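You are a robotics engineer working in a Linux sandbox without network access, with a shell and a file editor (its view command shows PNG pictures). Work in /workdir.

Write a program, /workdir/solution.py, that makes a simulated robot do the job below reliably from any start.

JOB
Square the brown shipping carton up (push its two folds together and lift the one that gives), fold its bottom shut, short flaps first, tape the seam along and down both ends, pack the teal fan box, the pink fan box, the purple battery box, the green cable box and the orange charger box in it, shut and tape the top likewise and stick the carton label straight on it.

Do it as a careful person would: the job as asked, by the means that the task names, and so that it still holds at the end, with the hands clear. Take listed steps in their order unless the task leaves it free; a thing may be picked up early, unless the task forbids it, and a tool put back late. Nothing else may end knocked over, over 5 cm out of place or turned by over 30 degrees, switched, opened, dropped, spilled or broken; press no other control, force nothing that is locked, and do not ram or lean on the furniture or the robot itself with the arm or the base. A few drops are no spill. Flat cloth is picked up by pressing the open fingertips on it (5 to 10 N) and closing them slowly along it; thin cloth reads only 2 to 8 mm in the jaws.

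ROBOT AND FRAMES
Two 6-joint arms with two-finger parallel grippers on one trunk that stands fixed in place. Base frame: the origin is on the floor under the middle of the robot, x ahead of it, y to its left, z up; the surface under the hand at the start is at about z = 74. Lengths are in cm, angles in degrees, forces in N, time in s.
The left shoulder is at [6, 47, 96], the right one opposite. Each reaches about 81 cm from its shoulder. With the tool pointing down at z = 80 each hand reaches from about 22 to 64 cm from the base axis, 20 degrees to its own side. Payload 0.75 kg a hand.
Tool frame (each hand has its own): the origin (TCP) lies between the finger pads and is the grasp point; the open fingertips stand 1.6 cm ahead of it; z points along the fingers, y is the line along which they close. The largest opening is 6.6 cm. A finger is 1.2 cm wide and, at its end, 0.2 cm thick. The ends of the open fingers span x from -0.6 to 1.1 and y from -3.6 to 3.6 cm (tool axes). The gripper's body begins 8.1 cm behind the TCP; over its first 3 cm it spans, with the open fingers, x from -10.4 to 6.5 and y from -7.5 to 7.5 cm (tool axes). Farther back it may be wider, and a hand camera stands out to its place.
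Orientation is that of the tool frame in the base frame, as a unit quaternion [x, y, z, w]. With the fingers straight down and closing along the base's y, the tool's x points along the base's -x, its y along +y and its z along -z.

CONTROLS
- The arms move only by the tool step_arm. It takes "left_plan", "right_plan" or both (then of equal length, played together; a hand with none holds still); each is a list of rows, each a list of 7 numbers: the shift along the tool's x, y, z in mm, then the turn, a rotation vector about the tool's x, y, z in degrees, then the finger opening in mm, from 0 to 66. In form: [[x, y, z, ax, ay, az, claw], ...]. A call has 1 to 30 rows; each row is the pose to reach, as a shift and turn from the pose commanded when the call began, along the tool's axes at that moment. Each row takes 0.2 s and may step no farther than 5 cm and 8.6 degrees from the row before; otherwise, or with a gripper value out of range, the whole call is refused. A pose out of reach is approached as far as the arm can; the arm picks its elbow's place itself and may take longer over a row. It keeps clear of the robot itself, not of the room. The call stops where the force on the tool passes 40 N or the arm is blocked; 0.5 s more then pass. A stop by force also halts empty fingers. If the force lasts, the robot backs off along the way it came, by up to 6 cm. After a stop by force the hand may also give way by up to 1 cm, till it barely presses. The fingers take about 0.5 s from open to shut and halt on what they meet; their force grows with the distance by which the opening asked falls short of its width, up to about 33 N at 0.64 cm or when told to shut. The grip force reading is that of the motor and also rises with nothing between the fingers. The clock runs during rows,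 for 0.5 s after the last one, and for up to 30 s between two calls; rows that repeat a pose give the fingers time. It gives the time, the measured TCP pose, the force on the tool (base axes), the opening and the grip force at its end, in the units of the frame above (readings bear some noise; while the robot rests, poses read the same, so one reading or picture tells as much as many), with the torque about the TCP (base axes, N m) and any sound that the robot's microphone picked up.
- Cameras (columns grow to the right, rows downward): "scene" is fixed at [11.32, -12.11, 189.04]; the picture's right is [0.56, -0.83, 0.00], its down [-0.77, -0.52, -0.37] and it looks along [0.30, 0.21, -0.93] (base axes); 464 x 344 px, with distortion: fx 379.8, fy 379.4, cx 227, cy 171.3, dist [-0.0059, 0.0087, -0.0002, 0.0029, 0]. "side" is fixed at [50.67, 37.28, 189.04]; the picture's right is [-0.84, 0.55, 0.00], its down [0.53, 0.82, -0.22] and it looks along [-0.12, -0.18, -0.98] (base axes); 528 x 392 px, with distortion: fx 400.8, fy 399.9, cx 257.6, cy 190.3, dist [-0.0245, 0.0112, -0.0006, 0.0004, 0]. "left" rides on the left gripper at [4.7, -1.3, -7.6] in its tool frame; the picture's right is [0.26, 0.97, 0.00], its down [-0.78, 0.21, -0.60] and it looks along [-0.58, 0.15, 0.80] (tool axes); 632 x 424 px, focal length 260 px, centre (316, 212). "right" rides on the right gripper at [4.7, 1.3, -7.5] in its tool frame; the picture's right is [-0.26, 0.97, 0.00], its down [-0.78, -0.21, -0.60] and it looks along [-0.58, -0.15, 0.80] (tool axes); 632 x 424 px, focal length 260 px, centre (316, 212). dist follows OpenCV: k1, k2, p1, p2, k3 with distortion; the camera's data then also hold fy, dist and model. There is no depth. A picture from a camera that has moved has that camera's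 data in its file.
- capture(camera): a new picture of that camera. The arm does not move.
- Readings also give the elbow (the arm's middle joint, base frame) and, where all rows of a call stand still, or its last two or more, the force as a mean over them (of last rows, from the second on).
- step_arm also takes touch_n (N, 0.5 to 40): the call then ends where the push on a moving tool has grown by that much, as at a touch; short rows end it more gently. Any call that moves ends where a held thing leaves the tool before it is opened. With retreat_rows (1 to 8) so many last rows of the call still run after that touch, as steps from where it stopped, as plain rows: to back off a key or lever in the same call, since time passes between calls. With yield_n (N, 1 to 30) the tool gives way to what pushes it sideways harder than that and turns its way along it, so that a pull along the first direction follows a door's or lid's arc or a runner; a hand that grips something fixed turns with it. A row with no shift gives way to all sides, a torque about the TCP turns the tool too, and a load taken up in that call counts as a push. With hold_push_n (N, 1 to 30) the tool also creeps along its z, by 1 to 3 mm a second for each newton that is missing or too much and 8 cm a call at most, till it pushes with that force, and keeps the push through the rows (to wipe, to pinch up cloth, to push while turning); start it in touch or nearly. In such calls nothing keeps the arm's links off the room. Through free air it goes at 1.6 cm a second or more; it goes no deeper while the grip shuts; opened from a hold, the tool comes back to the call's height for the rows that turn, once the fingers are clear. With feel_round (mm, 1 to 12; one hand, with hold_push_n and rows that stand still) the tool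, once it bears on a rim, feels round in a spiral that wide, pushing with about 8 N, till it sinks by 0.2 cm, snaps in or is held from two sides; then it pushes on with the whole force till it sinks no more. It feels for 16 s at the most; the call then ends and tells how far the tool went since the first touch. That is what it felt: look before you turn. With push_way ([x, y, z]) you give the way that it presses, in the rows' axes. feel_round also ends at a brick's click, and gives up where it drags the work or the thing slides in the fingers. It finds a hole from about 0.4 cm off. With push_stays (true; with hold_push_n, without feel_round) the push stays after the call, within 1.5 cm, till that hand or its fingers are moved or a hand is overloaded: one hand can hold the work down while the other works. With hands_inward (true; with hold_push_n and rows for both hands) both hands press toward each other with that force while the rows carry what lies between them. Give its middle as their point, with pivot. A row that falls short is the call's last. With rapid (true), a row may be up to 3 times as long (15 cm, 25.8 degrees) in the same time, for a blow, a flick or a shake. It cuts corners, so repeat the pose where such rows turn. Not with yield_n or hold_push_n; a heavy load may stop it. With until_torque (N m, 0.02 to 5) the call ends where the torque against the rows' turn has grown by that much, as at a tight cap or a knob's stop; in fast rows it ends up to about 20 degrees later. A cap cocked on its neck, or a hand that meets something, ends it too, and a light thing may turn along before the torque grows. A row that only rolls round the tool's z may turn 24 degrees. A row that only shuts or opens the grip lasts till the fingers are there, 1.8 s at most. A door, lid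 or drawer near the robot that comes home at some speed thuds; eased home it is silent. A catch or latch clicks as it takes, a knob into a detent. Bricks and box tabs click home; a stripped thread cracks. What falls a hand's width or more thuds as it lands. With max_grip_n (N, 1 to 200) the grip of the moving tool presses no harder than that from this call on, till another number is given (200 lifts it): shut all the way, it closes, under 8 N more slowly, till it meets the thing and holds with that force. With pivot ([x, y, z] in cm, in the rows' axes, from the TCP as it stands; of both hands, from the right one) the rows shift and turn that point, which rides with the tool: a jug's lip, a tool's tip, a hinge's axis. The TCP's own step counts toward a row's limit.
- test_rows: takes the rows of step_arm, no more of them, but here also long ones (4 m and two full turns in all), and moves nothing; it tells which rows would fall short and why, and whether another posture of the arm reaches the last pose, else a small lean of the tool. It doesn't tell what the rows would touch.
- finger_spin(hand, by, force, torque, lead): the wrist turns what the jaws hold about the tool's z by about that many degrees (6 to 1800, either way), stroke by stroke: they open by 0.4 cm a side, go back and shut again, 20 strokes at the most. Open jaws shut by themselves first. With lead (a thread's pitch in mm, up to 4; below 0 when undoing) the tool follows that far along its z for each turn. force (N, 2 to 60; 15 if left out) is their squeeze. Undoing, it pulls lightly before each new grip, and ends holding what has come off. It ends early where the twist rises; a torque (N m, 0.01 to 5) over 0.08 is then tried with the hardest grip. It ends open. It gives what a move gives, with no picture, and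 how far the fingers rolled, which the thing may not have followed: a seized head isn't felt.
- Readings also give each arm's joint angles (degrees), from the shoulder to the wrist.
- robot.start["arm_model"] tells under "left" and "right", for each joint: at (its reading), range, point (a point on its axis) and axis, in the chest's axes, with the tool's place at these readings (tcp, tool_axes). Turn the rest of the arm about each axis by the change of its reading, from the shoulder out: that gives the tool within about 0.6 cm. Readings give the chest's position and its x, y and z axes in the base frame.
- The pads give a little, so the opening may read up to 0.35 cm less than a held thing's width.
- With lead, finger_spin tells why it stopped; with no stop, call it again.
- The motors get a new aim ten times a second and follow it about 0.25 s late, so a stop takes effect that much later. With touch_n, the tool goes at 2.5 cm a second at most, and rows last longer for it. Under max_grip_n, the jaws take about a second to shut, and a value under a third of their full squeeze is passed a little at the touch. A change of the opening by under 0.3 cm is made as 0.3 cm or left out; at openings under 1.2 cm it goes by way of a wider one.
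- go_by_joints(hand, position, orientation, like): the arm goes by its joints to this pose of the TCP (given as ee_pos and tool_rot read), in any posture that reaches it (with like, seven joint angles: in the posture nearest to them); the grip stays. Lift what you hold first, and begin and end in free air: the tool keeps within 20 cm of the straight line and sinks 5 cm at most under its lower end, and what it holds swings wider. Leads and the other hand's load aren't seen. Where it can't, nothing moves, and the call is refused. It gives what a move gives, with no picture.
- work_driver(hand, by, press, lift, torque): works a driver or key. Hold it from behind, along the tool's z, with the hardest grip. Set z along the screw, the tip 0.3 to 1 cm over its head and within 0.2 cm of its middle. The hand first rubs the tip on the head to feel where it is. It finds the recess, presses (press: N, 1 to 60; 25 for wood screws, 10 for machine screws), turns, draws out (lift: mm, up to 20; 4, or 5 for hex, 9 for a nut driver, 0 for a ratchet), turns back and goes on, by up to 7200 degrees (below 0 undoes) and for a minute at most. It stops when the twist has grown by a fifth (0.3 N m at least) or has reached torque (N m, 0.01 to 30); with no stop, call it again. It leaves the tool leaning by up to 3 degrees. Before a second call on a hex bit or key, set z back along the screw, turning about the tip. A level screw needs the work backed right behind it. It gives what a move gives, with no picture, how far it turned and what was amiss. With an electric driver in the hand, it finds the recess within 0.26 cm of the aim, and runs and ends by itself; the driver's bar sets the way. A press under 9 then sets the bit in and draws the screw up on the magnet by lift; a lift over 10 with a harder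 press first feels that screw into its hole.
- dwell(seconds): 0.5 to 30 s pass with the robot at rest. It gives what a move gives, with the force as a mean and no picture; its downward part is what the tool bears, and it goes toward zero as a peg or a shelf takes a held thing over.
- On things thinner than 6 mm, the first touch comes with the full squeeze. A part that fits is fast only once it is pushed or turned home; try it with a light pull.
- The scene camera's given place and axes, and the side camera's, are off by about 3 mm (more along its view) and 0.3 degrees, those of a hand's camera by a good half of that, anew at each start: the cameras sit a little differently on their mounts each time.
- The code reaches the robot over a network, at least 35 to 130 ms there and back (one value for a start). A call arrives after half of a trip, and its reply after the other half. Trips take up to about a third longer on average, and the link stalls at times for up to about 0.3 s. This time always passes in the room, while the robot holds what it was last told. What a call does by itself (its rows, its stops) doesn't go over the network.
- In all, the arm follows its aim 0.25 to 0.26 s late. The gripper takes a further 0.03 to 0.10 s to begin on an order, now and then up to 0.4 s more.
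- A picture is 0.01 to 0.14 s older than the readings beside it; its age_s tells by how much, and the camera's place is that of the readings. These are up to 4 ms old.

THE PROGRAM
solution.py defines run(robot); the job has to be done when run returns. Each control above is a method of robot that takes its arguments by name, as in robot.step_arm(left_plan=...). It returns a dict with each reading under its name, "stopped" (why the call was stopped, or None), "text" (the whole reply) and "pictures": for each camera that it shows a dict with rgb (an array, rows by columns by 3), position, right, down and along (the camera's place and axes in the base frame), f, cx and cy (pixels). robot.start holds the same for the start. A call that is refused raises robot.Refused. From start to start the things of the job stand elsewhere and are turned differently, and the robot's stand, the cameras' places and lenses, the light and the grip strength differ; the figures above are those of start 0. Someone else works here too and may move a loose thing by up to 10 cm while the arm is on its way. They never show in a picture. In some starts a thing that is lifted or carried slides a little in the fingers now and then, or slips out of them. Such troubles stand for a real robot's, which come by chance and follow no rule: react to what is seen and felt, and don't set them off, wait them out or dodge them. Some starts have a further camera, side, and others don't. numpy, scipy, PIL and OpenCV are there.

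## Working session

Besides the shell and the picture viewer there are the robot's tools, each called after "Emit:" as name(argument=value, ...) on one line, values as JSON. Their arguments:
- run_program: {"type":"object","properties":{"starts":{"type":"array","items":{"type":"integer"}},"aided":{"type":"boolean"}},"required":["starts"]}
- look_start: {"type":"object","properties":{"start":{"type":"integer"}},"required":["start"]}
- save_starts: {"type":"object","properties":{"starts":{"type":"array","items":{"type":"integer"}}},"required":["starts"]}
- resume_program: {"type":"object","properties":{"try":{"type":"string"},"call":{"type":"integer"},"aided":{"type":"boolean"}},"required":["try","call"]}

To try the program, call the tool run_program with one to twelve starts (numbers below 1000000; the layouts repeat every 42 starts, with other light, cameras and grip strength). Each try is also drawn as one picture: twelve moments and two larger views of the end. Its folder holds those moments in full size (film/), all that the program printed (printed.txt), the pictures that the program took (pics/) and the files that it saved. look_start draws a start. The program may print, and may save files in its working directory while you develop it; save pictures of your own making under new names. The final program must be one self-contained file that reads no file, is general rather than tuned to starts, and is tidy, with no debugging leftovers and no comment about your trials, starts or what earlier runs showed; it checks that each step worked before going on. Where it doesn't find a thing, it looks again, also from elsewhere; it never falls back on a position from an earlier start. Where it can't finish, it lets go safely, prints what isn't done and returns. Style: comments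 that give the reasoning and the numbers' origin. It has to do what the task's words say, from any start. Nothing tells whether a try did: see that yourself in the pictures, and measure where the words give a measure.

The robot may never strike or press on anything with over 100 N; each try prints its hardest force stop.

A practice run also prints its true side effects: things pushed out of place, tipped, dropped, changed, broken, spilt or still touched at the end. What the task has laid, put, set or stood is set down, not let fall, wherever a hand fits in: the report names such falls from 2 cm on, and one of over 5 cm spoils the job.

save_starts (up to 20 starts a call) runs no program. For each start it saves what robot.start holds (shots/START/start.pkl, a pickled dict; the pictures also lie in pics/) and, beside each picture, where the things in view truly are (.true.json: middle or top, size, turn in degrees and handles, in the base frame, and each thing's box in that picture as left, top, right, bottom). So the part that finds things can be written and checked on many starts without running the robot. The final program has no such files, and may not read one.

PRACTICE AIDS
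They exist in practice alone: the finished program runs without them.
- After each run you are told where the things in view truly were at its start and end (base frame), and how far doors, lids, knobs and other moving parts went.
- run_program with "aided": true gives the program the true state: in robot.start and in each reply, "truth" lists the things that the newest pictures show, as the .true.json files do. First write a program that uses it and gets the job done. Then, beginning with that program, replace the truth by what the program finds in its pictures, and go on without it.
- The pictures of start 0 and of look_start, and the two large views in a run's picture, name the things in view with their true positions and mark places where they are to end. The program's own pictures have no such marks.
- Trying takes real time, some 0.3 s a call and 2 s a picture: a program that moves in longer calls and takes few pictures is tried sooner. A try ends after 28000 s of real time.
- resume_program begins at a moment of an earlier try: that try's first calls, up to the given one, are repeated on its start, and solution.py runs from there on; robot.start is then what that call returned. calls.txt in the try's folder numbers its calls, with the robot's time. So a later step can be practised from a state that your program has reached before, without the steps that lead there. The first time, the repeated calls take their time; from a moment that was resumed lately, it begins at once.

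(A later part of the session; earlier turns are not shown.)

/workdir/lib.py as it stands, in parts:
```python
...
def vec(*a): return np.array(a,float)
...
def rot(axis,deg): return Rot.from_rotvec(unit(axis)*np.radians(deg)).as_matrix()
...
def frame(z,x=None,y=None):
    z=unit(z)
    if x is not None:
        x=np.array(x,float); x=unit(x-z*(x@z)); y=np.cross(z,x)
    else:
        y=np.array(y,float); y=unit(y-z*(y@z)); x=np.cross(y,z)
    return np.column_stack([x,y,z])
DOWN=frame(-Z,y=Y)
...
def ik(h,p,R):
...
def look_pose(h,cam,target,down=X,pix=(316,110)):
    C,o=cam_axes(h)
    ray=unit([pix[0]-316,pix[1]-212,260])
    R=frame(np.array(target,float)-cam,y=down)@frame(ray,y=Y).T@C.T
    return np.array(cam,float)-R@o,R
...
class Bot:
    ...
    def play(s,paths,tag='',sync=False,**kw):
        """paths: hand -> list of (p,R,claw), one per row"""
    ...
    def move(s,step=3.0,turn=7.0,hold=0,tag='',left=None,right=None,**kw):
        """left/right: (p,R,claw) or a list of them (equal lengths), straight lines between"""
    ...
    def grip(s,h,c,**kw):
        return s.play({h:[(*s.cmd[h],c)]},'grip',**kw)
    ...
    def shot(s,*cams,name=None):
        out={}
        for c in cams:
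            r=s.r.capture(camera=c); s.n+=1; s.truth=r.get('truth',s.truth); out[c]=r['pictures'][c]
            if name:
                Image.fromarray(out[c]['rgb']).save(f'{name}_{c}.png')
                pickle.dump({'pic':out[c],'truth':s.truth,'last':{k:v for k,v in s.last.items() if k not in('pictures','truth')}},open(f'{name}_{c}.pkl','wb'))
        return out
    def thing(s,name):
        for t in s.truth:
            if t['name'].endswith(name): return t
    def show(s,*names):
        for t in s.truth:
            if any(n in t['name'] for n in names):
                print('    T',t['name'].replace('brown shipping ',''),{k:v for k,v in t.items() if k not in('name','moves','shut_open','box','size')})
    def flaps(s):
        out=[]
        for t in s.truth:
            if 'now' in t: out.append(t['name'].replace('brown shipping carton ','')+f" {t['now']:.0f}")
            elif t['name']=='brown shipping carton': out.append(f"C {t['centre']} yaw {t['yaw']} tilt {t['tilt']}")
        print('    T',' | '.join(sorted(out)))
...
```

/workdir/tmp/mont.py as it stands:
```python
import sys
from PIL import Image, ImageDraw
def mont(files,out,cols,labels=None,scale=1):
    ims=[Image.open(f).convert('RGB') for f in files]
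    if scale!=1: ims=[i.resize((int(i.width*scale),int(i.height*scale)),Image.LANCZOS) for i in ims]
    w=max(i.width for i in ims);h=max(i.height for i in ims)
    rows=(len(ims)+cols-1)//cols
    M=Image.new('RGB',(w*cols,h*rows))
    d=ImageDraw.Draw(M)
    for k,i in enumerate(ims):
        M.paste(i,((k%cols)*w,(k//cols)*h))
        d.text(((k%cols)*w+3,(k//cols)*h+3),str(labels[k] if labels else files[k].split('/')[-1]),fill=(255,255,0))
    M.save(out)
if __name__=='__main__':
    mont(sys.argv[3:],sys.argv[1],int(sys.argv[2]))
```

```bash
cd /workdir; d=$(ls -d runs/* | tail -1); cut -c1-210 $d/printed.txt | grep -v "dwell l"| head -22; python3 -c "
import sys; sys.path.insert(0,'tmp')
from mont import mont
mont([f'$d/{s}.png' for s in ['arc30_right','arc70_right','hang_right','hang4_right','hang_side','hang4_side']],'tmp/m1.png',3)
"
```

```text
#1 t=2.6  r p [ 31.96 -21.87  91.66] err [-0.04  0.13 -0.34] [ 0.2  0.5 -0.1] F [ 3.9  2.8 -0.5] M [-0.09, 0.07, 0.01] op 6.6 0.0 q [ 44.   7. 110.   0.  64.  44.] 
#3 t=4.0  r p [ 30.64 -23.66  85.41] err [-0.03  0.34  0.51] [ 1.3 -0.4  0.1] F [ 0.5 -0.1  1.6] M [-0.06, 0.08, -0.03] op 5.6 0.1 q [ 43.   9. 121.   1.  49.  40.] 
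#4 t=5.9  r p [ 30.75 -23.56  77.39] err [0.08 0.44 0.49] [ 1.2 -0.4  0.1] F [0.8 1.2 2.7] M [-0.09, 0.06, 0.02] op 5.6 0.2 q [ 43.  21. 124.   1.  34.  40.] 
#5 t=6.9 grip r p [ 30.7  -23.59  77.3 ] err [0.03 0.41 0.4 ] [ 1.  -0.3  0.4] F [-1.4  1.1  5. ] M [-0.28, 0.23, 0.02] op 2.18 33.2 q [ 43.  21. 124.   1.  34.  40.] 
    T red tape gun {'centre': [39.1, -22.1, 76.9], 'yaw': 2.0, 'tilt': 0, 'foot_top_z': [74.0, 79.8], 'handles': [[29.8, -24.2, 76.9]]}
#7 t=8.9  r p [ 33.18 -24.17  87.58] err [-0.63 -0.28 -1.07] [-0.5  1.5 -0.1] F [ 1.3  0.1 -6.7] M [-0.05, 0.14, 0.01] op 2.18 32.9 q [ 40.  10. 114.   1.  57.  37.] 
    T red tape gun {'centre': [40.8, -22.6, 83.2], 'yaw': 1.0, 'tilt': 27, 'foot_top_z': [73.7, 92.7], 'handles': [[32.4, -24.5, 87.4]]}
#10 t=11.0  r p [ 38.56 -23.97  94.59] err [-0.5  -0.27 -0.31] [ 0.3  0.6 -0.1] F [-4.4 -2.8 -4.3] M [-0.15, 0.12, 0.01] op 2.18 33.2 q [35. 11. 98.  1. 71. 33.] 
    T red tape gun {'centre': [44.1, -22.1, 87.2], 'yaw': 3.0, 'tilt': 50, 'foot_top_z': [73.4, 101.0], 'handles': [[38.2, -24.2, 94.4]]}
#13 t=13.2  r p [ 45.74 -23.66  98.49] err [-0.38 -0.2  -0.49] [ 0.3  0.9 -0.1] F [-6.6 -3.2 -5.2] M [-0.11, 0.08, 0.02] op 2.17 33.2 q [30. 21. 75.  1. 84. 28.] 
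    T red tape gun {'centre': [49.8, -21.7, 89.9], 'yaw': 5.0, 'tilt': 63, 'foot_top_z': [74.7, 105.1], 'handles': [[45.6, -23.8, 98.2]]}
#16 t=15.0  r p [ 45.8  -23.63 104.37] err [-0.32 -0.17 -0.61] [ 0.3  0.9 -0.1] F [-6.1 -3.3 -7. ] M [-0.13, 0.07, 0.0] op 2.17 33.0 q [30. 21. 64.  1. 96. 28.] 
#17 t=16.5 dwell r p [ 45.82 -23.62 104.41] err [-0.3  -0.16 -0.57] [ 0.3  0.9 -0.1] F [-5.7 -2.6 -7.7] M [-0.09, 0.06, 0.0] op 2.17 33.6 q [30. 22. 64.  1. 96. 28.] 
    T red tape gun {'centre': [49.7, -21.6, 95.8], 'yaw': 6.0, 'tilt': 64, 'foot_top_z': [80.5, 111.0], 'handles': [[45.7, -23.8, 104.1]]}
#20 t=18.9  r p [ 38.2  -17.91 106.78] err [ 0.2   0.09 -1.22] [-0.1  1.5  0.1] F [ 6.5  6.  -1.1] M [0.04, 0.12, 0.03] op 2.17 32.6 q [42. 16. 67.  1. 98. 40.] 
#21 t=20.5 dwell r p [ 38.18 -17.94 106.81] err [ 0.18  0.06 -1.19] [-0.1  1.5  0.1] F [ 6.3  5.6 -3.3] M [0.01, 0.14, 0.04] op 2.17 33.3 q [42. 16. 67.  1. 98. 40.] 
    T red tape gun {'centre': [41.9, -16.1, 98.1], 'yaw': 4.0, 'tilt': 64, 'foot_top_z': [82.9, 113.2], 'handles': [[38.0, -18.2, 106.5]]}
#24 t=21.8  r p [ 38.05 -18.02 104.86] err [ 0.05 -0.02 -1.14] [-0.5  1.7 -0.1] F [ 6.7  5.4 -2.2] M [-0.14, 0.36, 0.01] op 2.17 32.7 q [42. 16. 71.  1. 95. 40.] 
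#25 t=23.4 dwell r p [ 38.05 -18.03 104.88] err [ 0.05 -0.03 -1.12] [-0.4  1.7 -0.1] F [ 5.9  5.1 -2.1] M [-0.14, 0.34, 0.01] op 2.17 32.5 q [42. 16. 72.  1. 94. 40.] 
#26 t=25.0  r p [ 37.97 -18.31 107.75] err [-0.03 -0.31 -0.25] [ 0.3  0.  -0.3] F [-7.4 -4.9 -7.9] M [-0.1, -0.06, -0.05] op 2.17 33.4 q [ 36.  27.  51.  14. 118.  39.] 
#27 t=26.5 dwell r p [ 37.96 -18.3  107.79] err [-0.04 -0.3  -0.21] [ 0.3  0.  -0.3] F [-6.7 -4.8 -8.2] M [-0.02, -0.1, -0.06] op 2.17 33.0 q [ 36.  27.  50.  14. 118.  39.] 
    T red tape gun {'centre': [38.8, -16.4, 98.5], 'yaw': 21.0, 'tilt': 83, 'foot_top_z': [82.7, 114.4], 'handles': [[37.8, -18.6, 107.7]]}
```

View /workdir/tmp/m1.png

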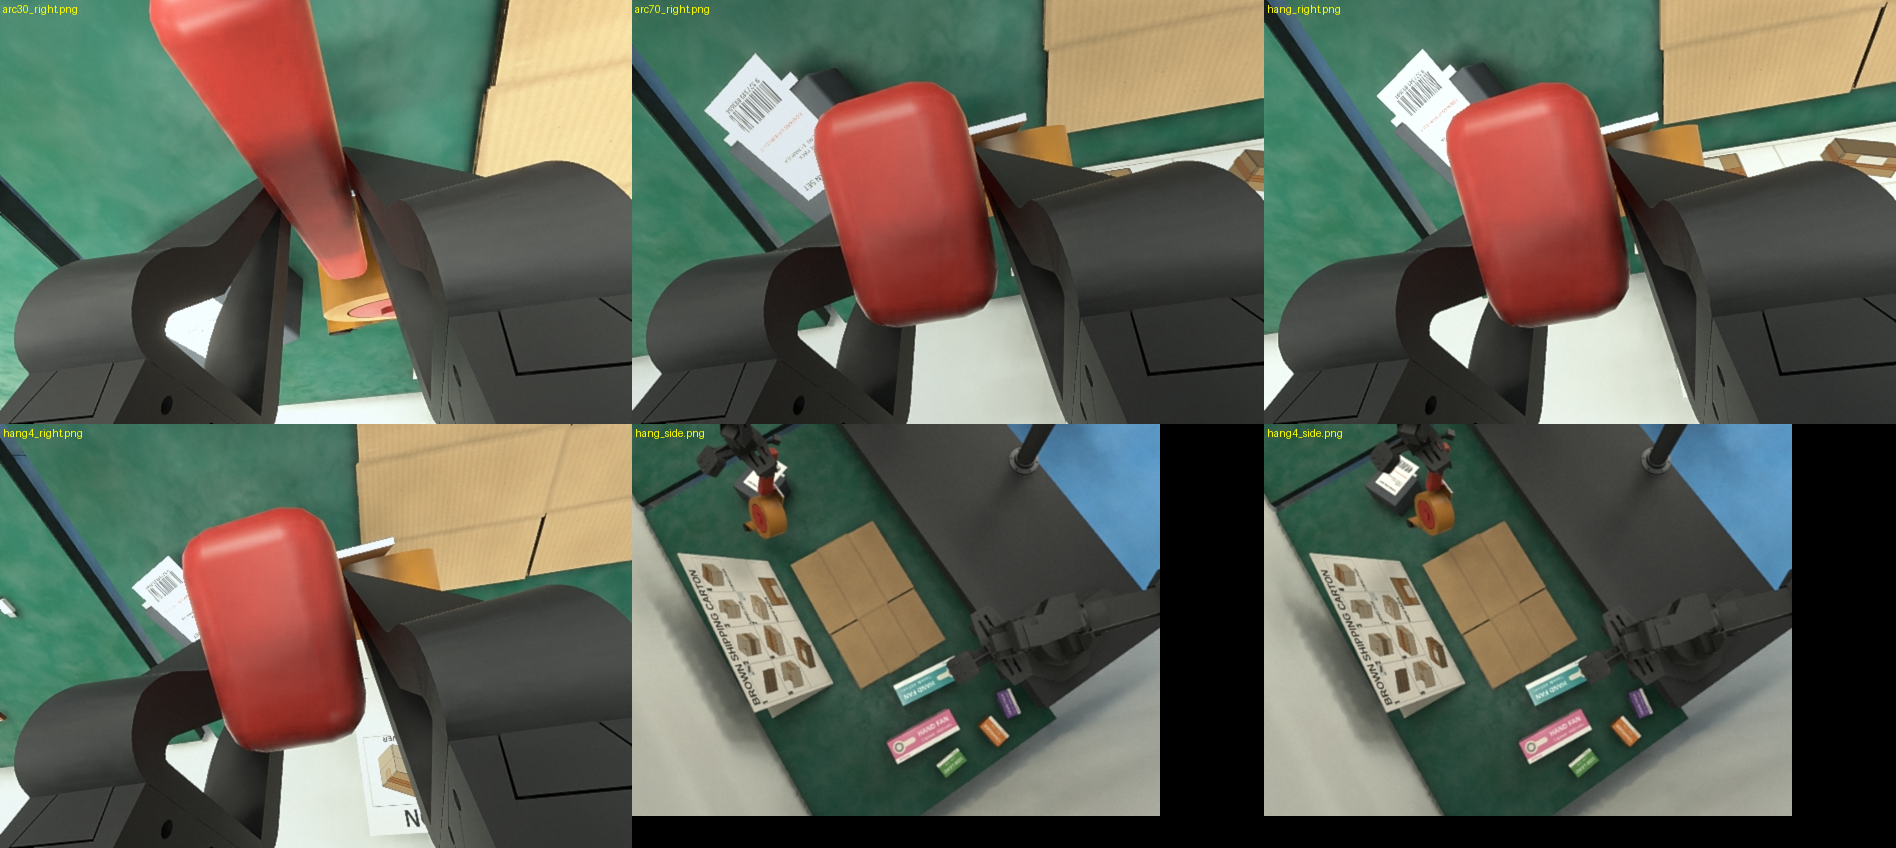

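```bash
cd /workdir; cat > exp.py <<'E'
from lib import *
def gun_pose(roller,phi,head=90,ug=-8.5):
    """tool pose for the in-line gun: roller centre, handle elevation phi, nose heading head"""
    f=rot(Z,head)@X; c,s=np.cos(np.radians(phi)),np.sin(np.radians(phi))
    u=f*c-Z*s; v=f*s+Z*c
    return np.array(roller,float)-(14.1-ug)*u+3.2*v, frame(u,y=v)
def take_gun(b):
    b.move(right=([32,-22,92],DOWN,66))
    b.shot('side'); g=b.thing('gun'); G=rot(Z,g['yaw']); c=np.array(g['centre']); c[2]=0
    R=G@DOWN
    p=c+G@vec(-8.5,-1.8,76.9)
    b.move(right=(p+vec(0,0,8),R,56))
    b.move(right=(p,R,56),step=1.2)
    b.grip('right',0)
    L=23.5
    def arc(a): return p+G@vec(L-L*np.cos(np.radians(a)),0,L*np.sin(np.radians(a)))
    b.play({'right':[(arc(a),R,0) for a in np.linspace(0,50,11)[1:]]+[(arc(50),G@rot(Y,-t)@DOWN,0) for t in np.linspace(0,40,9)[1:]]})
    b.shot('side','right',name='inline'); b.show('gun')
    b.move(right=(arc(50)+vec(0,0,10),R),turn=5)
    b.shot('side','right',name='up'); b.show('gun')
E
cat > solution.py <<'E'
import sys
sys.path.insert(0,'/workdir')
from exp import *
def run(robot):
    b=Bot(robot)
    take_gun(b)
    pl,Rl=look_pose('left',vec(27,14,88),vec(40,0,76),down=vec(0,0,1)+vec(0.5,-0.5,0))
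    print(ik('left',pl,Rl))
    b.move(left=(pl,Rl),right=gun_pose((40,4,82),65))
    b.shot('side','right','left',name='a'); b.show('gun')
    b.move(right=gun_pose((40,4,75),65),step=0.5,touch_n=6)
    b.shot('side','right','left',name='b'); b.show('gun')
    p,R=b.cmd['right']
    b.move(right=(p+vec(0,0,-0.5),R),step=0.5); b.show('gun')
    b.move(right=(p+vec(0,-5,-0.5),R),step=0.5)
    b.shot('side','right','left',name='c'); b.show('gun'); b.flaps()
    b.move(right=(p+vec(0,-10,-0.5),R),step=0.5)
    b.shot('side','right','left',name='d'); b.show('gun'); b.flaps()
    b.move(right=(p+vec(0,-11,4),R),step=0.5)
    b.shot('side','right','left',name='e'); b.show('gun'); b.flaps()
E
cat > last.sh <<'E'
#!/bin/bash
# usage: last.sh cols name1 name2 ...  -> prints log, makes tmp/m1.png
cd /workdir; d=${D:-$(ls -d runs/* | tail -1)}; echo $d
c=$1; shift
if [ -n "$c" ]; then python3 -c "
import sys; sys.path.insert(0,'tmp')
from mont import mont
mont([f'$d/{s}.png' for s in sys.argv[1:]],'tmp/m1.png',$c,scale=${S:-1})
" "$@"; fi
n=$(wc -l < $d/printed.txt)
cut -c1-${W:-220} $d/printed.txt | grep -v "dwell l" | head -${N:-100}
E
chmod +x last.sh
```

```text
(no output)
```

Emit:
run_program(starts=[0], aided=true)

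```text
start 0: the program ran to its end; ended at 31 s after 32 calls; force stops 0; side effects: set gun is still touched; picture: runs/009_start0/film.png
truly, at the start (base frame, cm): brown shipping carton middle [40.9, 17.8, 74.2], turned -93.0 degrees; teal fan box middle [38.7, 37.8, 77.3], turned -7.0 degrees; brown shipping carton inside top [36.4, 18.0, 83.3], turned -93.0 degrees; pink fan box middle [48.0, 48.9, 77.3], turned 175.0 degrees; purple battery box middle [23.4, 54.9, 75.2], turned -101.0 degrees; green cable box middle [45.5, 59.1, 75.2], turned 5.0 degrees; orange charger box middle [31.3, 58.6, 75.7], turned -82.0 degrees; carton label middle [45.5, -39.3, 81.5], turned -68.0 degrees; brown shipping carton back bottom flap middle [30.4, 0.3, 75.2], turned to 0.0 degrees (shut 90.0, open 0.0); brown shipping carton back wall middle [40.0, -0.2, 75.2], turned to 178.0 degrees (shut 90.0, open 0.0); brown shipping carton front bottom flap middle [31.3, 18.2, 74.2], turned to 0.0 degrees (shut 90.0, open 0.0); brown shipping carton left bottom flap middle [31.8, 21.7, 74.9], turned to 0.0 degrees (shut 90.0, open 0.0); brown shipping carton back top flap middle [49.6, -0.7, 75.2], turned to 0.0 degrees (shut 90.0, open 0.0); brown shipping carton left wall middle [41.1, 21.3, 74.9], turned to 2.0 degrees (shut 90.0, open 0.0); brown shipping carton front top flap middle [50.5, 17.3, 74.2], turned to 0.0 degrees (shut 90.0, open 0.0); red tape gun middle [39.1, -21.9, 76.9], turned 2.0 degrees
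truly, at the end (base frame, cm): teal fan box middle [38.7, 37.8, 77.3], turned -7.0 degrees; brown shipping carton inside top [36.4, 18.0, 83.3], turned -93.0 degrees; pink fan box middle [48.0, 48.9, 77.3], turned 175.0 degrees; purple battery box middle [23.4, 54.9, 75.2], turned -101.0 degrees; green cable box middle [45.5, 59.1, 75.2], turned 5.0 degrees; orange charger box middle [31.3, 58.6, 75.7], turned -82.0 degrees; carton label middle [45.5, -39.3, 81.5], turned -68.0 degrees; red tape gun middle [40.1, -8.2, 93.9], turned 90.0 degrees; brown shipping carton back bottom flap middle [30.4, 0.3, 75.2], turned to 0.0 degrees (shut 90.0, open 0.0); brown shipping carton back wall middle [40.0, -0.2, 75.2], turned to 178.0 degrees (shut 90.0, open 0.0); brown shipping carton front bottom flap middle [31.3, 18.2, 74.2], turned to 0.0 degrees (shut 90.0, open 0.0); brown shipping carton right bottom flap middle [30.6, -3.3, 74.5], turned to 0.0 degrees (shut 90.0, open 0.0); brown shipping carton left bottom flap middle [31.8, 21.7, 74.9], turned to 0.0 degrees (shut 90.0, open 0.0); brown shipping carton right wall middle [39.8, -3.7, 74.5], turned to 2.0 degrees (shut 90.0, open 0.0); brown shipping carton left wall middle [41.1, 21.3, 74.9], turned to 2.0 degrees (shut 90.0, open 0.0); brown shipping carton back top flap middle [49.6, -0.7, 75.2], turned to 0.0 degrees (shut 90.0, open 0.0)
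truly, parts that move: brown shipping carton back bottom flap turns from 90 (shut) to 0 (open) degrees: 0 at the start, 0 to 0 on the way, 0 at the end; brown shipping carton back wall turns from 90 (shut) to 0 (open) degrees: 178 at the start, 178 to 178 on the way, 178 at the end; brown shipping carton front bottom flap turns from 90 (shut) to 0 (open) degrees: 0 at the start, 0 to 0 on the way, 0 at the end; brown shipping carton left bottom flap turns from 90 (shut) to 0 (open) degrees: 0 at the start, 0 to 0 on the way, 0 at the end; brown shipping carton back top flap turns from 90 (shut) to 0 (open) degrees: 0 at the start, 0 to 0 on the way, 0 at the end; brown shipping carton left wall turns from 90 (shut) to 0 (open) degrees: 2 at the start, 2 to 2 on the way, 2 at the end; brown shipping carton front top flap turns from 90 (shut) to 0 (open) degrees: 0 at the start, 0 to 0 on the way, 0 at the end; brown shipping carton right top flap turns from 90 (shut) to 0 (open) degrees: -0 at the start, -0 to -0 on the way, -0 at the end
 F [-1.8  3.3  1.1] M [0.05, -0.08, 0.14] op 6.6 0.1 q [ 58.  17. 122. -92.   8.  87.] 
#12 t=17.3  r p [ 39.8   -3.3  103.25] err [-0.2  -0.65 -0.58] [-0.8  0.4  0.1] F [-6.3 -5.7 -5.5] M [-0.43, 0.02, 0.05] op 2.17 33.2 q [46. 28. 59. 17. 76. 45.] 
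    T red tape gun {'centre': [40.3, 2.1, 95.1], 'yaw': 87.0, 'tilt': 89, 'foot_top_z': [78.5, 111.7], 'handles': [[40.1, -3.4, 102.9]]}
#16 t=20.7  r p [39.95 -2.87 99.46] err [-0.05 -0.22  2.63] [0.4 0.2 0. ] F [-1.8 -2.  -1.1] M [0.26, -0.18, -0.08] op 2.17 33.2 q [46. 28. 66. 19. 68. 42.] STOP
    {'stopped in row 11 (right hand)': "the force on the tool changed by as much as was asked; the commanded pose now lies on the row's line, as far along as the tool got"}
    T red tape gun {'centre': [40.5, 2.7, 91.5], 'yaw': 86.0, 'tilt': 89, 'foot_top_z': [74.9, 108.1], 'handles': [[40.3, -3.0, 99.1]]}
#20 t=22.0  r p [39.96 -2.83 99.49] err [0.01 0.04 0.53] [ 0.1 -0.1  0.1] F [ 0.5 -0.4  0.1] M [-0.18, 0.17, 0.06] op 2.17 33.3 q [46. 28. 66. 19. 68. 42.] 
    T red tape gun {'centre': [40.6, 2.7, 91.5], 'yaw': 86.0, 'tilt': 89, 'foot_top_z': [74.9, 108.1], 'handles': [[40.3, -2.9, 99.1]]}
#21 t=24.6  r p [39.88 -7.31 99.08] err [-0.07  0.56  0.12] [0.2 0.2 0.2] F [5.4 4.7 3.5] M [0.28, 0.05, -0.01] op 2.17 33.0 q [42. 21. 78. 21. 65. 36.] 
    T red tape gun {'centre': [40.4, -1.5, 91.3], 'yaw': 87.0, 'tilt': 89, 'foot_top_z': [74.7, 107.8], 'handles': [[40.2, -7.4, 98.8]]}
    T back bottom flap 0 | back top flap 0 | back wall 178 | front bottom flap 0 | front top flap 0 | left bottom flap 0 | left top flap 0 | left wall 2
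#25 t=27.8  r p [ 39.88 -12.42  98.85] err [-0.07  0.45 -0.11] [0.1 0.4 0.2] F [4.3 3.9 1.9] M [0.18, 0.12, 0.03] op 2.17 33.1 q [37. 15. 87. 23. 64. 29.] 
    T red tape gun {'centre': [40.4, -6.6, 91.1], 'yaw': 87.0, 'tilt': 89, 'foot_top_z': [74.6, 107.6], 'handles': [[40.2, -12.5, 98.6]]}
    T back bottom flap 0 | back top flap 0 | back wall 178 | front bottom flap 0 | front top flap 0 | left bottom flap 0 | left top flap 0 | left wall 2
#29 t=30.9  r p [ 39.79 -13.83 101.77] err [-0.16  0.04 -1.69] [-1.4  2.  -0. ] F [ 2.   1.4 -6.9] M [-0.18, -0.05, -0.02] op 2.17 33.4 q [36. 14. 84. 22. 71. 32.] 
    T red tape gun {'centre': [40.1, -8.2, 93.9], 'yaw': 90.0, 'tilt': 90, 'foot_top_z': [77.3, 110.4], 'handles': [[40.0, -13.8, 101.6]]}
    T back bottom flap 0 | back top flap 0 | back wall 178 | front bottom flap 0 | left bottom flap 0 | left wall 2 | right bottom flap 0 | right wall 2
```

```bash
cd /workdir; N=16 ./last.sh 3 a_left b_left c_left d_left e_left e_side up_right d_right e_right
```

```text
runs/009_start0
#1 t=2.7  r p [ 31.91 -21.9   91.69] err [-0.09  0.1  -0.31] [ 0.1  0.5 -0. ] F [ 3.9  2.7 -0.5] M [-0.08, 0.08, 0.01] op 6.6 0.0 q [ 44.   7. 110.   0.  64.  44.] 
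#3 t=4.0  r p [ 30.64 -23.65  85.37] err [-0.03  0.35  0.47] [ 1.3 -0.4  0.1] F [ 0.5 -0.1  1.6] M [-0.05, 0.09, -0.04] op 5.6 0.1 q [ 43.   9. 121.   1.  49.  40.] 
#4 t=5.9  r p [ 30.74 -23.57  77.34] err [0.07 0.43 0.44] [ 1.2 -0.4  0.1] F [0.5 0.1 1.8] M [-0.04, 0.07, 0.04] op 5.6 0.1 q [ 43.  21. 124.   1.  34.  40.] 
#5 t=6.9 grip r p [ 30.73 -23.55  77.3 ] err [0.06 0.45 0.4 ] [ 1.2 -0.4  0.4] F [-2.  -0.2  3.3] M [0.01, -0.07, 0.06] op 2.18 33.2 q [ 43.  21. 124.   1.  34.  40.] 
#6 t=11.1  r p [ 38.85 -23.83  94.  ] err [-0.21 -0.13 -0.9 ] [ 0.   1.5 -0.5] F [ 4.9  4.3 -4. ] M [-0.15, 0.32, -0.03] op 2.17 33.2 q [ 48.  -1. 124. -47.  38.  80.] 
    T red tape gun {'centre': [45.9, -23.1, 86.6], 'yaw': 0.0, 'tilt': 47, 'foot_top_z': [73.4, 99.8], 'handles': [[39.4, -24.8, 93.4]]}
#9 t=13.6  r p [ 38.73 -24.03 104.57] err [-0.33 -0.33 -0.33] [ 0.3  0.2 -0.1] F [-4.  -3.  -6.6] M [-0.1, -0.11, -0.01] op 2.17 33.4 q [35.  8. 83.  0. 89. 33.] 
    T red tape gun {'centre': [38.9, -22.2, 94.8], 'yaw': 56.0, 'tilt': 89, 'foot_top_z': [79.2, 110.3], 'handles': [[38.8, -24.2, 104.1]]}
[array([ 58.68,  16.93, 121.62, -94.24,   7.63,  89.09]), array([ 58.68,  16.93, 121.62,  85.76,  -7.63, -90.91])]
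#12 t=17.3  l p [33.11  8.11 85.64] err [ 0.1  0.4 -0.1] [0.3 0.3 1. ] F [-1.8  3.3  1.1] M [0.05, -0.08, 0.14] op 6.6 0.1 q [ 58.  17. 122. -92.   8.  87.] 
#12 t=17.3  r p [ 39.8   -3.3  103.25] err [-0.2  -0.65 -0.58] [-0.8  0.4  0.1] F [-6.3 -5.7 -5.5] M [-0.43, 0.02, 0.05] op 2.17 33.2 q [46. 28. 59. 17. 76. 45.] 
    T red tape gun {'centre': [40.3, 2.1, 95.1], 'yaw': 87.0, 'tilt': 89, 'foot_top_z': [78.5, 111.7], 'handles': [[40.1, -3.4, 102.9]]}
#16 t=20.7  r p [39.95 -2.87 99.46] err [-0.05 -0.22  2.63] [0.4 0.2 0. ] F [-1.8 -2.  -1.1] M [0.26, -0.18, -0.08] op 2.17 33.2 q [46. 28. 66. 19. 68. 42.] STOP
    {'stopped in row 11 (right hand)': "the force on the tool changed by as much as was asked; the commanded pose now lies on the row's line, as far along as the tool got"}
    T red tape gun {'centre': [40.5, 2.7, 91.5], 'yaw': 86.0, 'tilt': 89, 'foot_top_z': [74.9, 108.1], 'handles': [[40.3, -3.0, 99.1]]}
#20 t=22.0  r p [39.96 -2.83 99.49] err [0.01 0.04 0.53] [ 0.1 -0.1  0.1] F [ 0.5 -0.4  0.1] M [-0.18, 0.17, 0.06] op 2.17 33.3 q [46. 28. 66. 19. 68. 42.] 
```

View /workdir/tmp/m1.png

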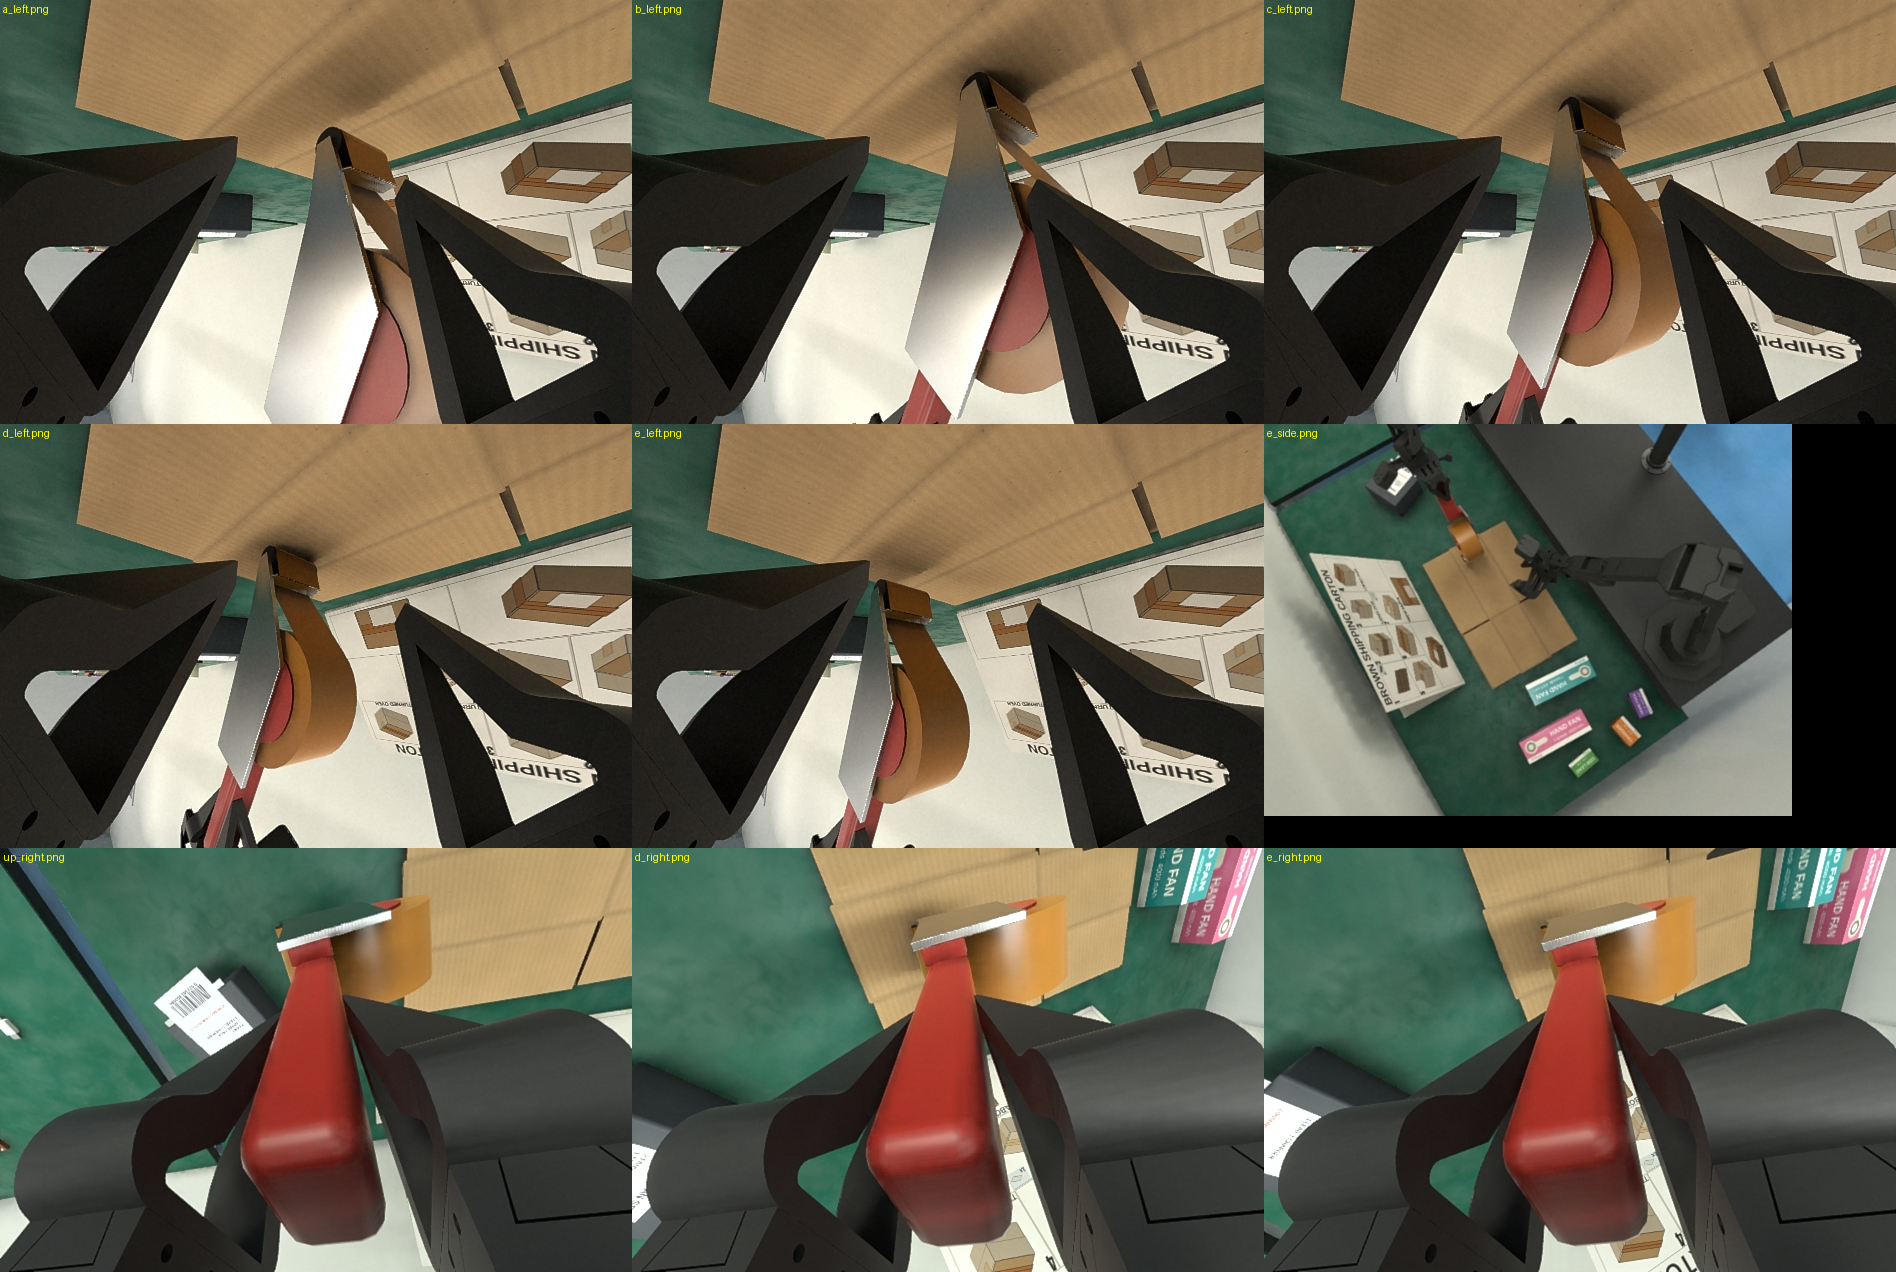

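```bash
cd /workdir; cat > solution.py <<'E'
import sys
sys.path.insert(0,'/workdir')
from exp import *
def run(robot):
    b=Bot(robot)
    for name,phi,x,dz in (('a',65,40,-2.5),('b',45,40,-2),('c',90,40,-2)):
        b.move(right=gun_pose((x,4,80),phi))
        b.move(right=gun_pose((x,4,76.6+dz),phi),step=0.7,hold=3)
        b.shot('left',name=name+'0'); b.show('gun')
        b.move(right=gun_pose((x,-5,76.6+dz),phi),step=0.7)
        b.shot('left',name=name+'1'); b.show('gun')
        b.move(right=gun_pose((x,-5,80),phi),step=0.7)
        b.shot('left',name=name+'2'); b.show('gun')
E
```

```text
(no output)
```

Emit:
resume_program(try="009_start0", call=12, aided=true)

```text
start 0: the program ran to its end; ended at 48 s after 21 calls; force stops 0; side effects: set gun is still touched; picture: runs/010_start0/film.png
truly, at the start (base frame, cm): brown shipping carton middle [40.9, 17.8, 74.2], turned -93.0 degrees; teal fan box middle [38.7, 37.8, 77.3], turned -7.0 degrees; brown shipping carton inside top [36.4, 18.0, 83.3], turned -93.0 degrees; pink fan box middle [48.0, 48.9, 77.3], turned 175.0 degrees; purple battery box middle [23.4, 54.9, 75.2], turned -101.0 degrees; green cable box middle [45.5, 59.1, 75.2], turned 5.0 degrees; orange charger box middle [31.3, 58.6, 75.7], turned -82.0 degrees; carton label middle [45.5, -39.3, 81.5], turned -68.0 degrees; brown shipping carton back bottom flap middle [30.4, 0.3, 75.2], turned to 0.0 degrees (shut 90.0, open 0.0); brown shipping carton back wall middle [40.0, -0.2, 75.2], turned to 178.0 degrees (shut 90.0, open 0.0); brown shipping carton front bottom flap middle [31.3, 18.2, 74.2], turned to 0.0 degrees (shut 90.0, open 0.0); brown shipping carton left bottom flap middle [31.8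, 21.7, 74.9], turned to 0.0 degrees (shut 90.0, open 0.0); brown shipping carton back top flap middle [49.6, -0.7, 75.2], turned to 0.0 degrees (shut 90.0, open 0.0); brown shipping carton left wall middle [41.1, 21.3, 74.9], turned to 2.0 degrees (shut 90.0, open 0.0); brown shipping carton front top flap middle [50.5, 17.3, 74.2], turned to 0.0 degrees (shut 90.0, open 0.0); red tape gun middle [39.1, -21.9, 76.9], turned 2.0 degrees
truly, at the end (base frame, cm): teal fan box middle [38.7, 37.8, 77.3], turned -7.0 degrees; brown shipping carton inside top [36.4, 17.7, 83.8], turned -93.0 degrees; pink fan box middle [48.0, 48.9, 77.3], turned 175.0 degrees; purple battery box middle [23.4, 54.9, 75.2], turned -101.0 degrees; green cable box middle [45.5, 59.1, 75.2], turned 5.0 degrees; orange charger box middle [31.3, 58.6, 75.7], turned -82.0 degrees; carton label middle [45.5, -39.3, 81.5], turned -68.0 degrees; red tape gun middle [40.0, -3.5, 91.3], turned 90.0 degrees; brown shipping carton back bottom flap middle [30.4, 0.2, 75.0], turned to 0.0 degrees (shut 90.0, open 0.0); brown shipping carton front bottom flap middle [31.3, 18.2, 74.6], turned to 0.1 degrees (shut 90.0, open 0.0); brown shipping carton back wall middle [40.0, -0.2, 75.0], turned to 178.0 degrees (shut 90.0, open 0.0); brown shipping carton left bottom flap middle [31.8, 21.7, 75.4], turned to -0.0 degrees (shut 90.0, open 0.0); brown shipping carton left wall middle [41.1, 21.2, 75.4], turned to 2.0 degrees (shut 90.0, open 0.0); brown shipping carton back top flap middle [49.6, -0.7, 75.0], turned to 0.0 degrees (shut 90.0, open 0.0); brown shipping carton front top flap middle [50.5, 17.3, 74.6], turned to 0.1 degrees (shut 90.0, open 0.0); brown shipping carton left top flap middle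 [50.3, 20.8, 75.4], turned to -0.0 degrees (shut 90.0, open 0.0)
truly, parts that move: brown shipping carton back bottom flap turns from 90 (shut) to 0 (open) degrees: 0 at the start, 0 to 0 on the way, 0 at the end; brown shipping carton back wall turns from 90 (shut) to 0 (open) degrees: 178 at the start, 178 to 178 on the way, 178 at the end; brown shipping carton front bottom flap turns from 90 (shut) to 0 (open) degrees: 0 at the start, 0 to 0.1 on the way, 0.1 at the end; brown shipping carton left bottom flap turns from 90 (shut) to 0 (open) degrees: 0 at the start, -0.1 to 0 on the way, -0 at the end; brown shipping carton back top flap turns from 90 (shut) to 0 (open) degrees: 0 at the start, 0 to 0 on the way, 0 at the end; brown shipping carton left wall turns from 90 (shut) to 0 (open) degrees: 2 at the start, 2 to 2 on the way, 2 at the end; brown shipping carton front top flap turns from 90 (shut) to 0 (open) degrees: 0 at the start, 0 to 0.1 on the way, 0.1 at the end; brown shipping carton left top flap turns from 90 (shut) to 0 (open) degrees: 0 at the start, -0.1 to 0 on the way, -0 at the end
-0.5  1.8  0.2] F [ 1.4  1.5 -8.3] M [-0.17, -0.07, -0.04] op 2.17 32.9 q [38. 17. 82. 22. 68. 33.] 
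    T red tape gun {'centre': [40.2, -5.7, 92.3], 'yaw': 90.0, 'tilt': 91, 'foot_top_z': [75.8, 108.9], 'handles': [[40.2, -11.3, 100.0]]}
#8 t=28.4  r p [40.   -9.18 97.68] err [ 0.    0.54 -0.56] [-0.5  0.7  0.5] F [ 4.2  3.6 -3.6] M [-0.49, 0.0, 0.08] op 2.17 33.5 q [35. 16. 96. 49. 51.  8.] 
#9 t=31.1  r p [40.23 -8.79 94.33] err [0.23 0.93 1.49] [ 2.2 -0.5 -0.2] F [0.4 0.  4.1] M [0.39, 0.12, 0.15] op 2.17 32.9 q [ 35.  19. 100.  57.  46.  -2.] 
    T red tape gun {'centre': [41.5, -0.5, 89.6], 'yaw': 86.0, 'tilt': 89, 'foot_top_z': [74.8, 104.4], 'handles': [[41.0, -8.7, 94.4]]}
#11 t=34.5  r p [ 40.2  -17.67  92.97] err [0.2  1.05 0.13] [ 1.8  0.5 -0.3] F [ 5.6  2.7 -2. ] M [0.39, -0.11, -0.15] op 2.22 32.5 q [ 23.  13. 112.  59.  51. -14.] 
    T red tape gun {'centre': [41.5, -9.1, 88.9], 'yaw': 86.0, 'tilt': 89, 'foot_top_z': [74.7, 103.1], 'handles': [[40.9, -17.6, 93.1]]}
#13 t=36.9  r p [ 39.81 -18.24  96.92] err [-0.19  0.48 -1.32] [0.3 1.8 0.1] F [ 0.3  0.9 -7.6] M [-0.4, -0.05, -0.16] op 2.17 32.7 q [ 23.   9. 108.  53.  57.  -4.] 
    T red tape gun {'centre': [40.8, -10.0, 91.9], 'yaw': 88.0, 'tilt': 90, 'foot_top_z': [76.8, 106.9], 'handles': [[40.4, -18.0, 97.0]]}
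#15 t=39.2  r p [ 40.12   0.67 101.73] err [ 0.12 -6.53 -0.87] [13.1  0.1  0. ] F [-4.  -5.4 -6.2] M [-0.1, -0.03, 0.02] op 2.17 33.2 q [ 52.  51.  18.   8. 101.  54.] 
    {'right hand out of reach, approached as far as the arm can': 'row 7 (row 7: the arm is stretched; short by 1.4 cm and 2.0 degrees)'}
#16 t=42.0  r p [ 40.93   1.85 100.5 ] err [ 0.93 -5.35  3.3 ] [17.1 -2.5 -0.7] F [ 3.9  1.8 24.5] M [0.09, 0.21, 0.04] op 2.17 32.8 q [52. 46. 31.  8. 88. 53.] 
    T red tape gun {'centre': [41.4, 6.1, 91.6], 'yaw': 87.0, 'tilt': 89, 'foot_top_z': [75.0, 108.1], 'handles': [[41.2, 1.6, 99.9]]}
#18 t=45.4  r p [40.07 -5.12 98.61] err [ 0.07 -3.32  1.41] [19.1 -2.5 -0.3] F [ 4.   5.4 25. ] M [2.28, 0.27, 0.1] op 2.79 32.9 q [47. 26. 69. 12. 69. 44.] 
    T red tape gun {'centre': [40.5, 0.9, 91.2], 'yaw': 87.0, 'tilt': 89, 'foot_top_z': [74.8, 107.7], 'handles': [[40.3, -5.3, 98.4]]}
#20 t=47.8  r p [39.85 -7.98 99.87] err [-0.15 -6.18 -2.73] [13.7 -0.   0.2] F [-2.7 -2.4 -1.3] M [0.24, -0.06, -0.03] op 2.24 33.2 q [45. 25. 67. 10. 78. 44.] 
    T red tape gun {'centre': [40.0, -3.5, 91.3], 'yaw': 90.0, 'tilt': 90, 'foot_top_z': [74.7, 107.8], 'handles': [[40.0, -8.3, 99.5]]}
```

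```bash
cd /workdir; N=16 ./last.sh 3 {a,b,c}{0,1,2}_left
```

```text
runs/010_start0
#1 t=18.0  r p [ 40.26  -2.48 102.39] err [0.26 0.17 0.56] [ 0.4 -0.3 -0.4] F [-0.3  0.9 -2.2] M [-0.4, 0.01, 0.02] op 2.17 33.3 q [46. 29. 60. 18. 73. 44.] 
#2 t=21.0  r p [40.42 -1.7  98.19] err [0.42 0.95 2.26] [ 3.  -1.  -0.4] F [2.4 1.3 8.9] M [0.58, 0.15, 0.06] op 2.24 33.5 q [46. 29. 68. 20. 63. 41.] 
    T red tape gun {'centre': [41.3, 4.7, 91.1], 'yaw': 85.0, 'tilt': 88, 'foot_top_z': [74.8, 107.4], 'handles': [[40.8, -2.0, 97.9]]}
#4 t=24.4  r p [ 40.15 -10.21  97.59] err [0.15 1.44 1.66] [ 3.1 -0.6 -0.1] F [3.3 3.9 9.6] M [1.11, 0.09, 0.07] op 2.27 33.0 q [39. 17. 88. 25. 59. 29.] 
    T red tape gun {'centre': [41.0, -3.5, 90.8], 'yaw': 85.0, 'tilt': 88, 'foot_top_z': [74.7, 107.0], 'handles': [[40.5, -10.4, 97.4]]}
#6 t=27.0  r p [ 39.9  -11.25 100.27] err [-0.1   0.4  -1.56] [-0.5  1.8  0.2] F [ 1.4  1.5 -8.3] M [-0.17, -0.07, -0.04] op 2.17 32.9 q [38. 17. 82. 22. 68. 33.] 
    T red tape gun {'centre': [40.2, -5.7, 92.3], 'yaw': 90.0, 'tilt': 91, 'foot_top_z': [75.8, 108.9], 'handles': [[40.2, -11.3, 100.0]]}
#8 t=28.4  r p [40.   -9.18 97.68] err [ 0.    0.54 -0.56] [-0.5  0.7  0.5] F [ 4.2  3.6 -3.6] M [-0.49, 0.0, 0.08] op 2.17 33.5 q [35. 16. 96. 49. 51.  8.] 
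#9 t=31.1  r p [40.23 -8.79 94.33] err [0.23 0.93 1.49] [ 2.2 -0.5 -0.2] F [0.4 0.  4.1] M [0.39, 0.12, 0.15] op 2.17 32.9 q [ 35.  19. 100.  57.  46.  -2.] 
    T red tape gun {'centre': [41.5, -0.5, 89.6], 'yaw': 86.0, 'tilt': 89, 'foot_top_z': [74.8, 104.4], 'handles': [[41.0, -8.7, 94.4]]}
#11 t=34.5  r p [ 40.2  -17.67  92.97] err [0.2  1.05 0.13] [ 1.8  0.5 -0.3] F [ 5.6  2.7 -2. ] M [0.39, -0.11, -0.15] op 2.22 32.5 q [ 23.  13. 112.  59.  51. -14.] 
    T red tape gun {'centre': [41.5, -9.1, 88.9], 'yaw': 86.0, 'tilt': 89, 'foot_top_z': [74.7, 103.1], 'handles': [[40.9, -17.6, 93.1]]}
#13 t=36.9  r p [ 39.81 -18.24  96.92] err [-0.19  0.48 -1.32] [0.3 1.8 0.1] F [ 0.3  0.9 -7.6] M [-0.4, -0.05, -0.16] op 2.17 32.7 q [ 23.   9. 108.  53.  57.  -4.] 
    T red tape gun {'centre': [40.8, -10.0, 91.9], 'yaw': 88.0, 'tilt': 90, 'foot_top_z': [76.8, 106.9], 'handles': [[40.4, -18.0, 97.0]]}
#15 t=39.2  r p [ 40.12   0.67 101.73] err [ 0.12 -6.53 -0.87] [13.1  0.1  0. ] F [-4.  -5.4 -6.2] M [-0.1, -0.03, 0.02] op 2.17 33.2 q [ 52.  51.  18.   8. 101.  54.] 
    {'right hand out of reach, approached as far as the arm can': 'row 7 (row 7: the arm is stretched; short by 1.4 cm and 2.0 degrees)'}
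```

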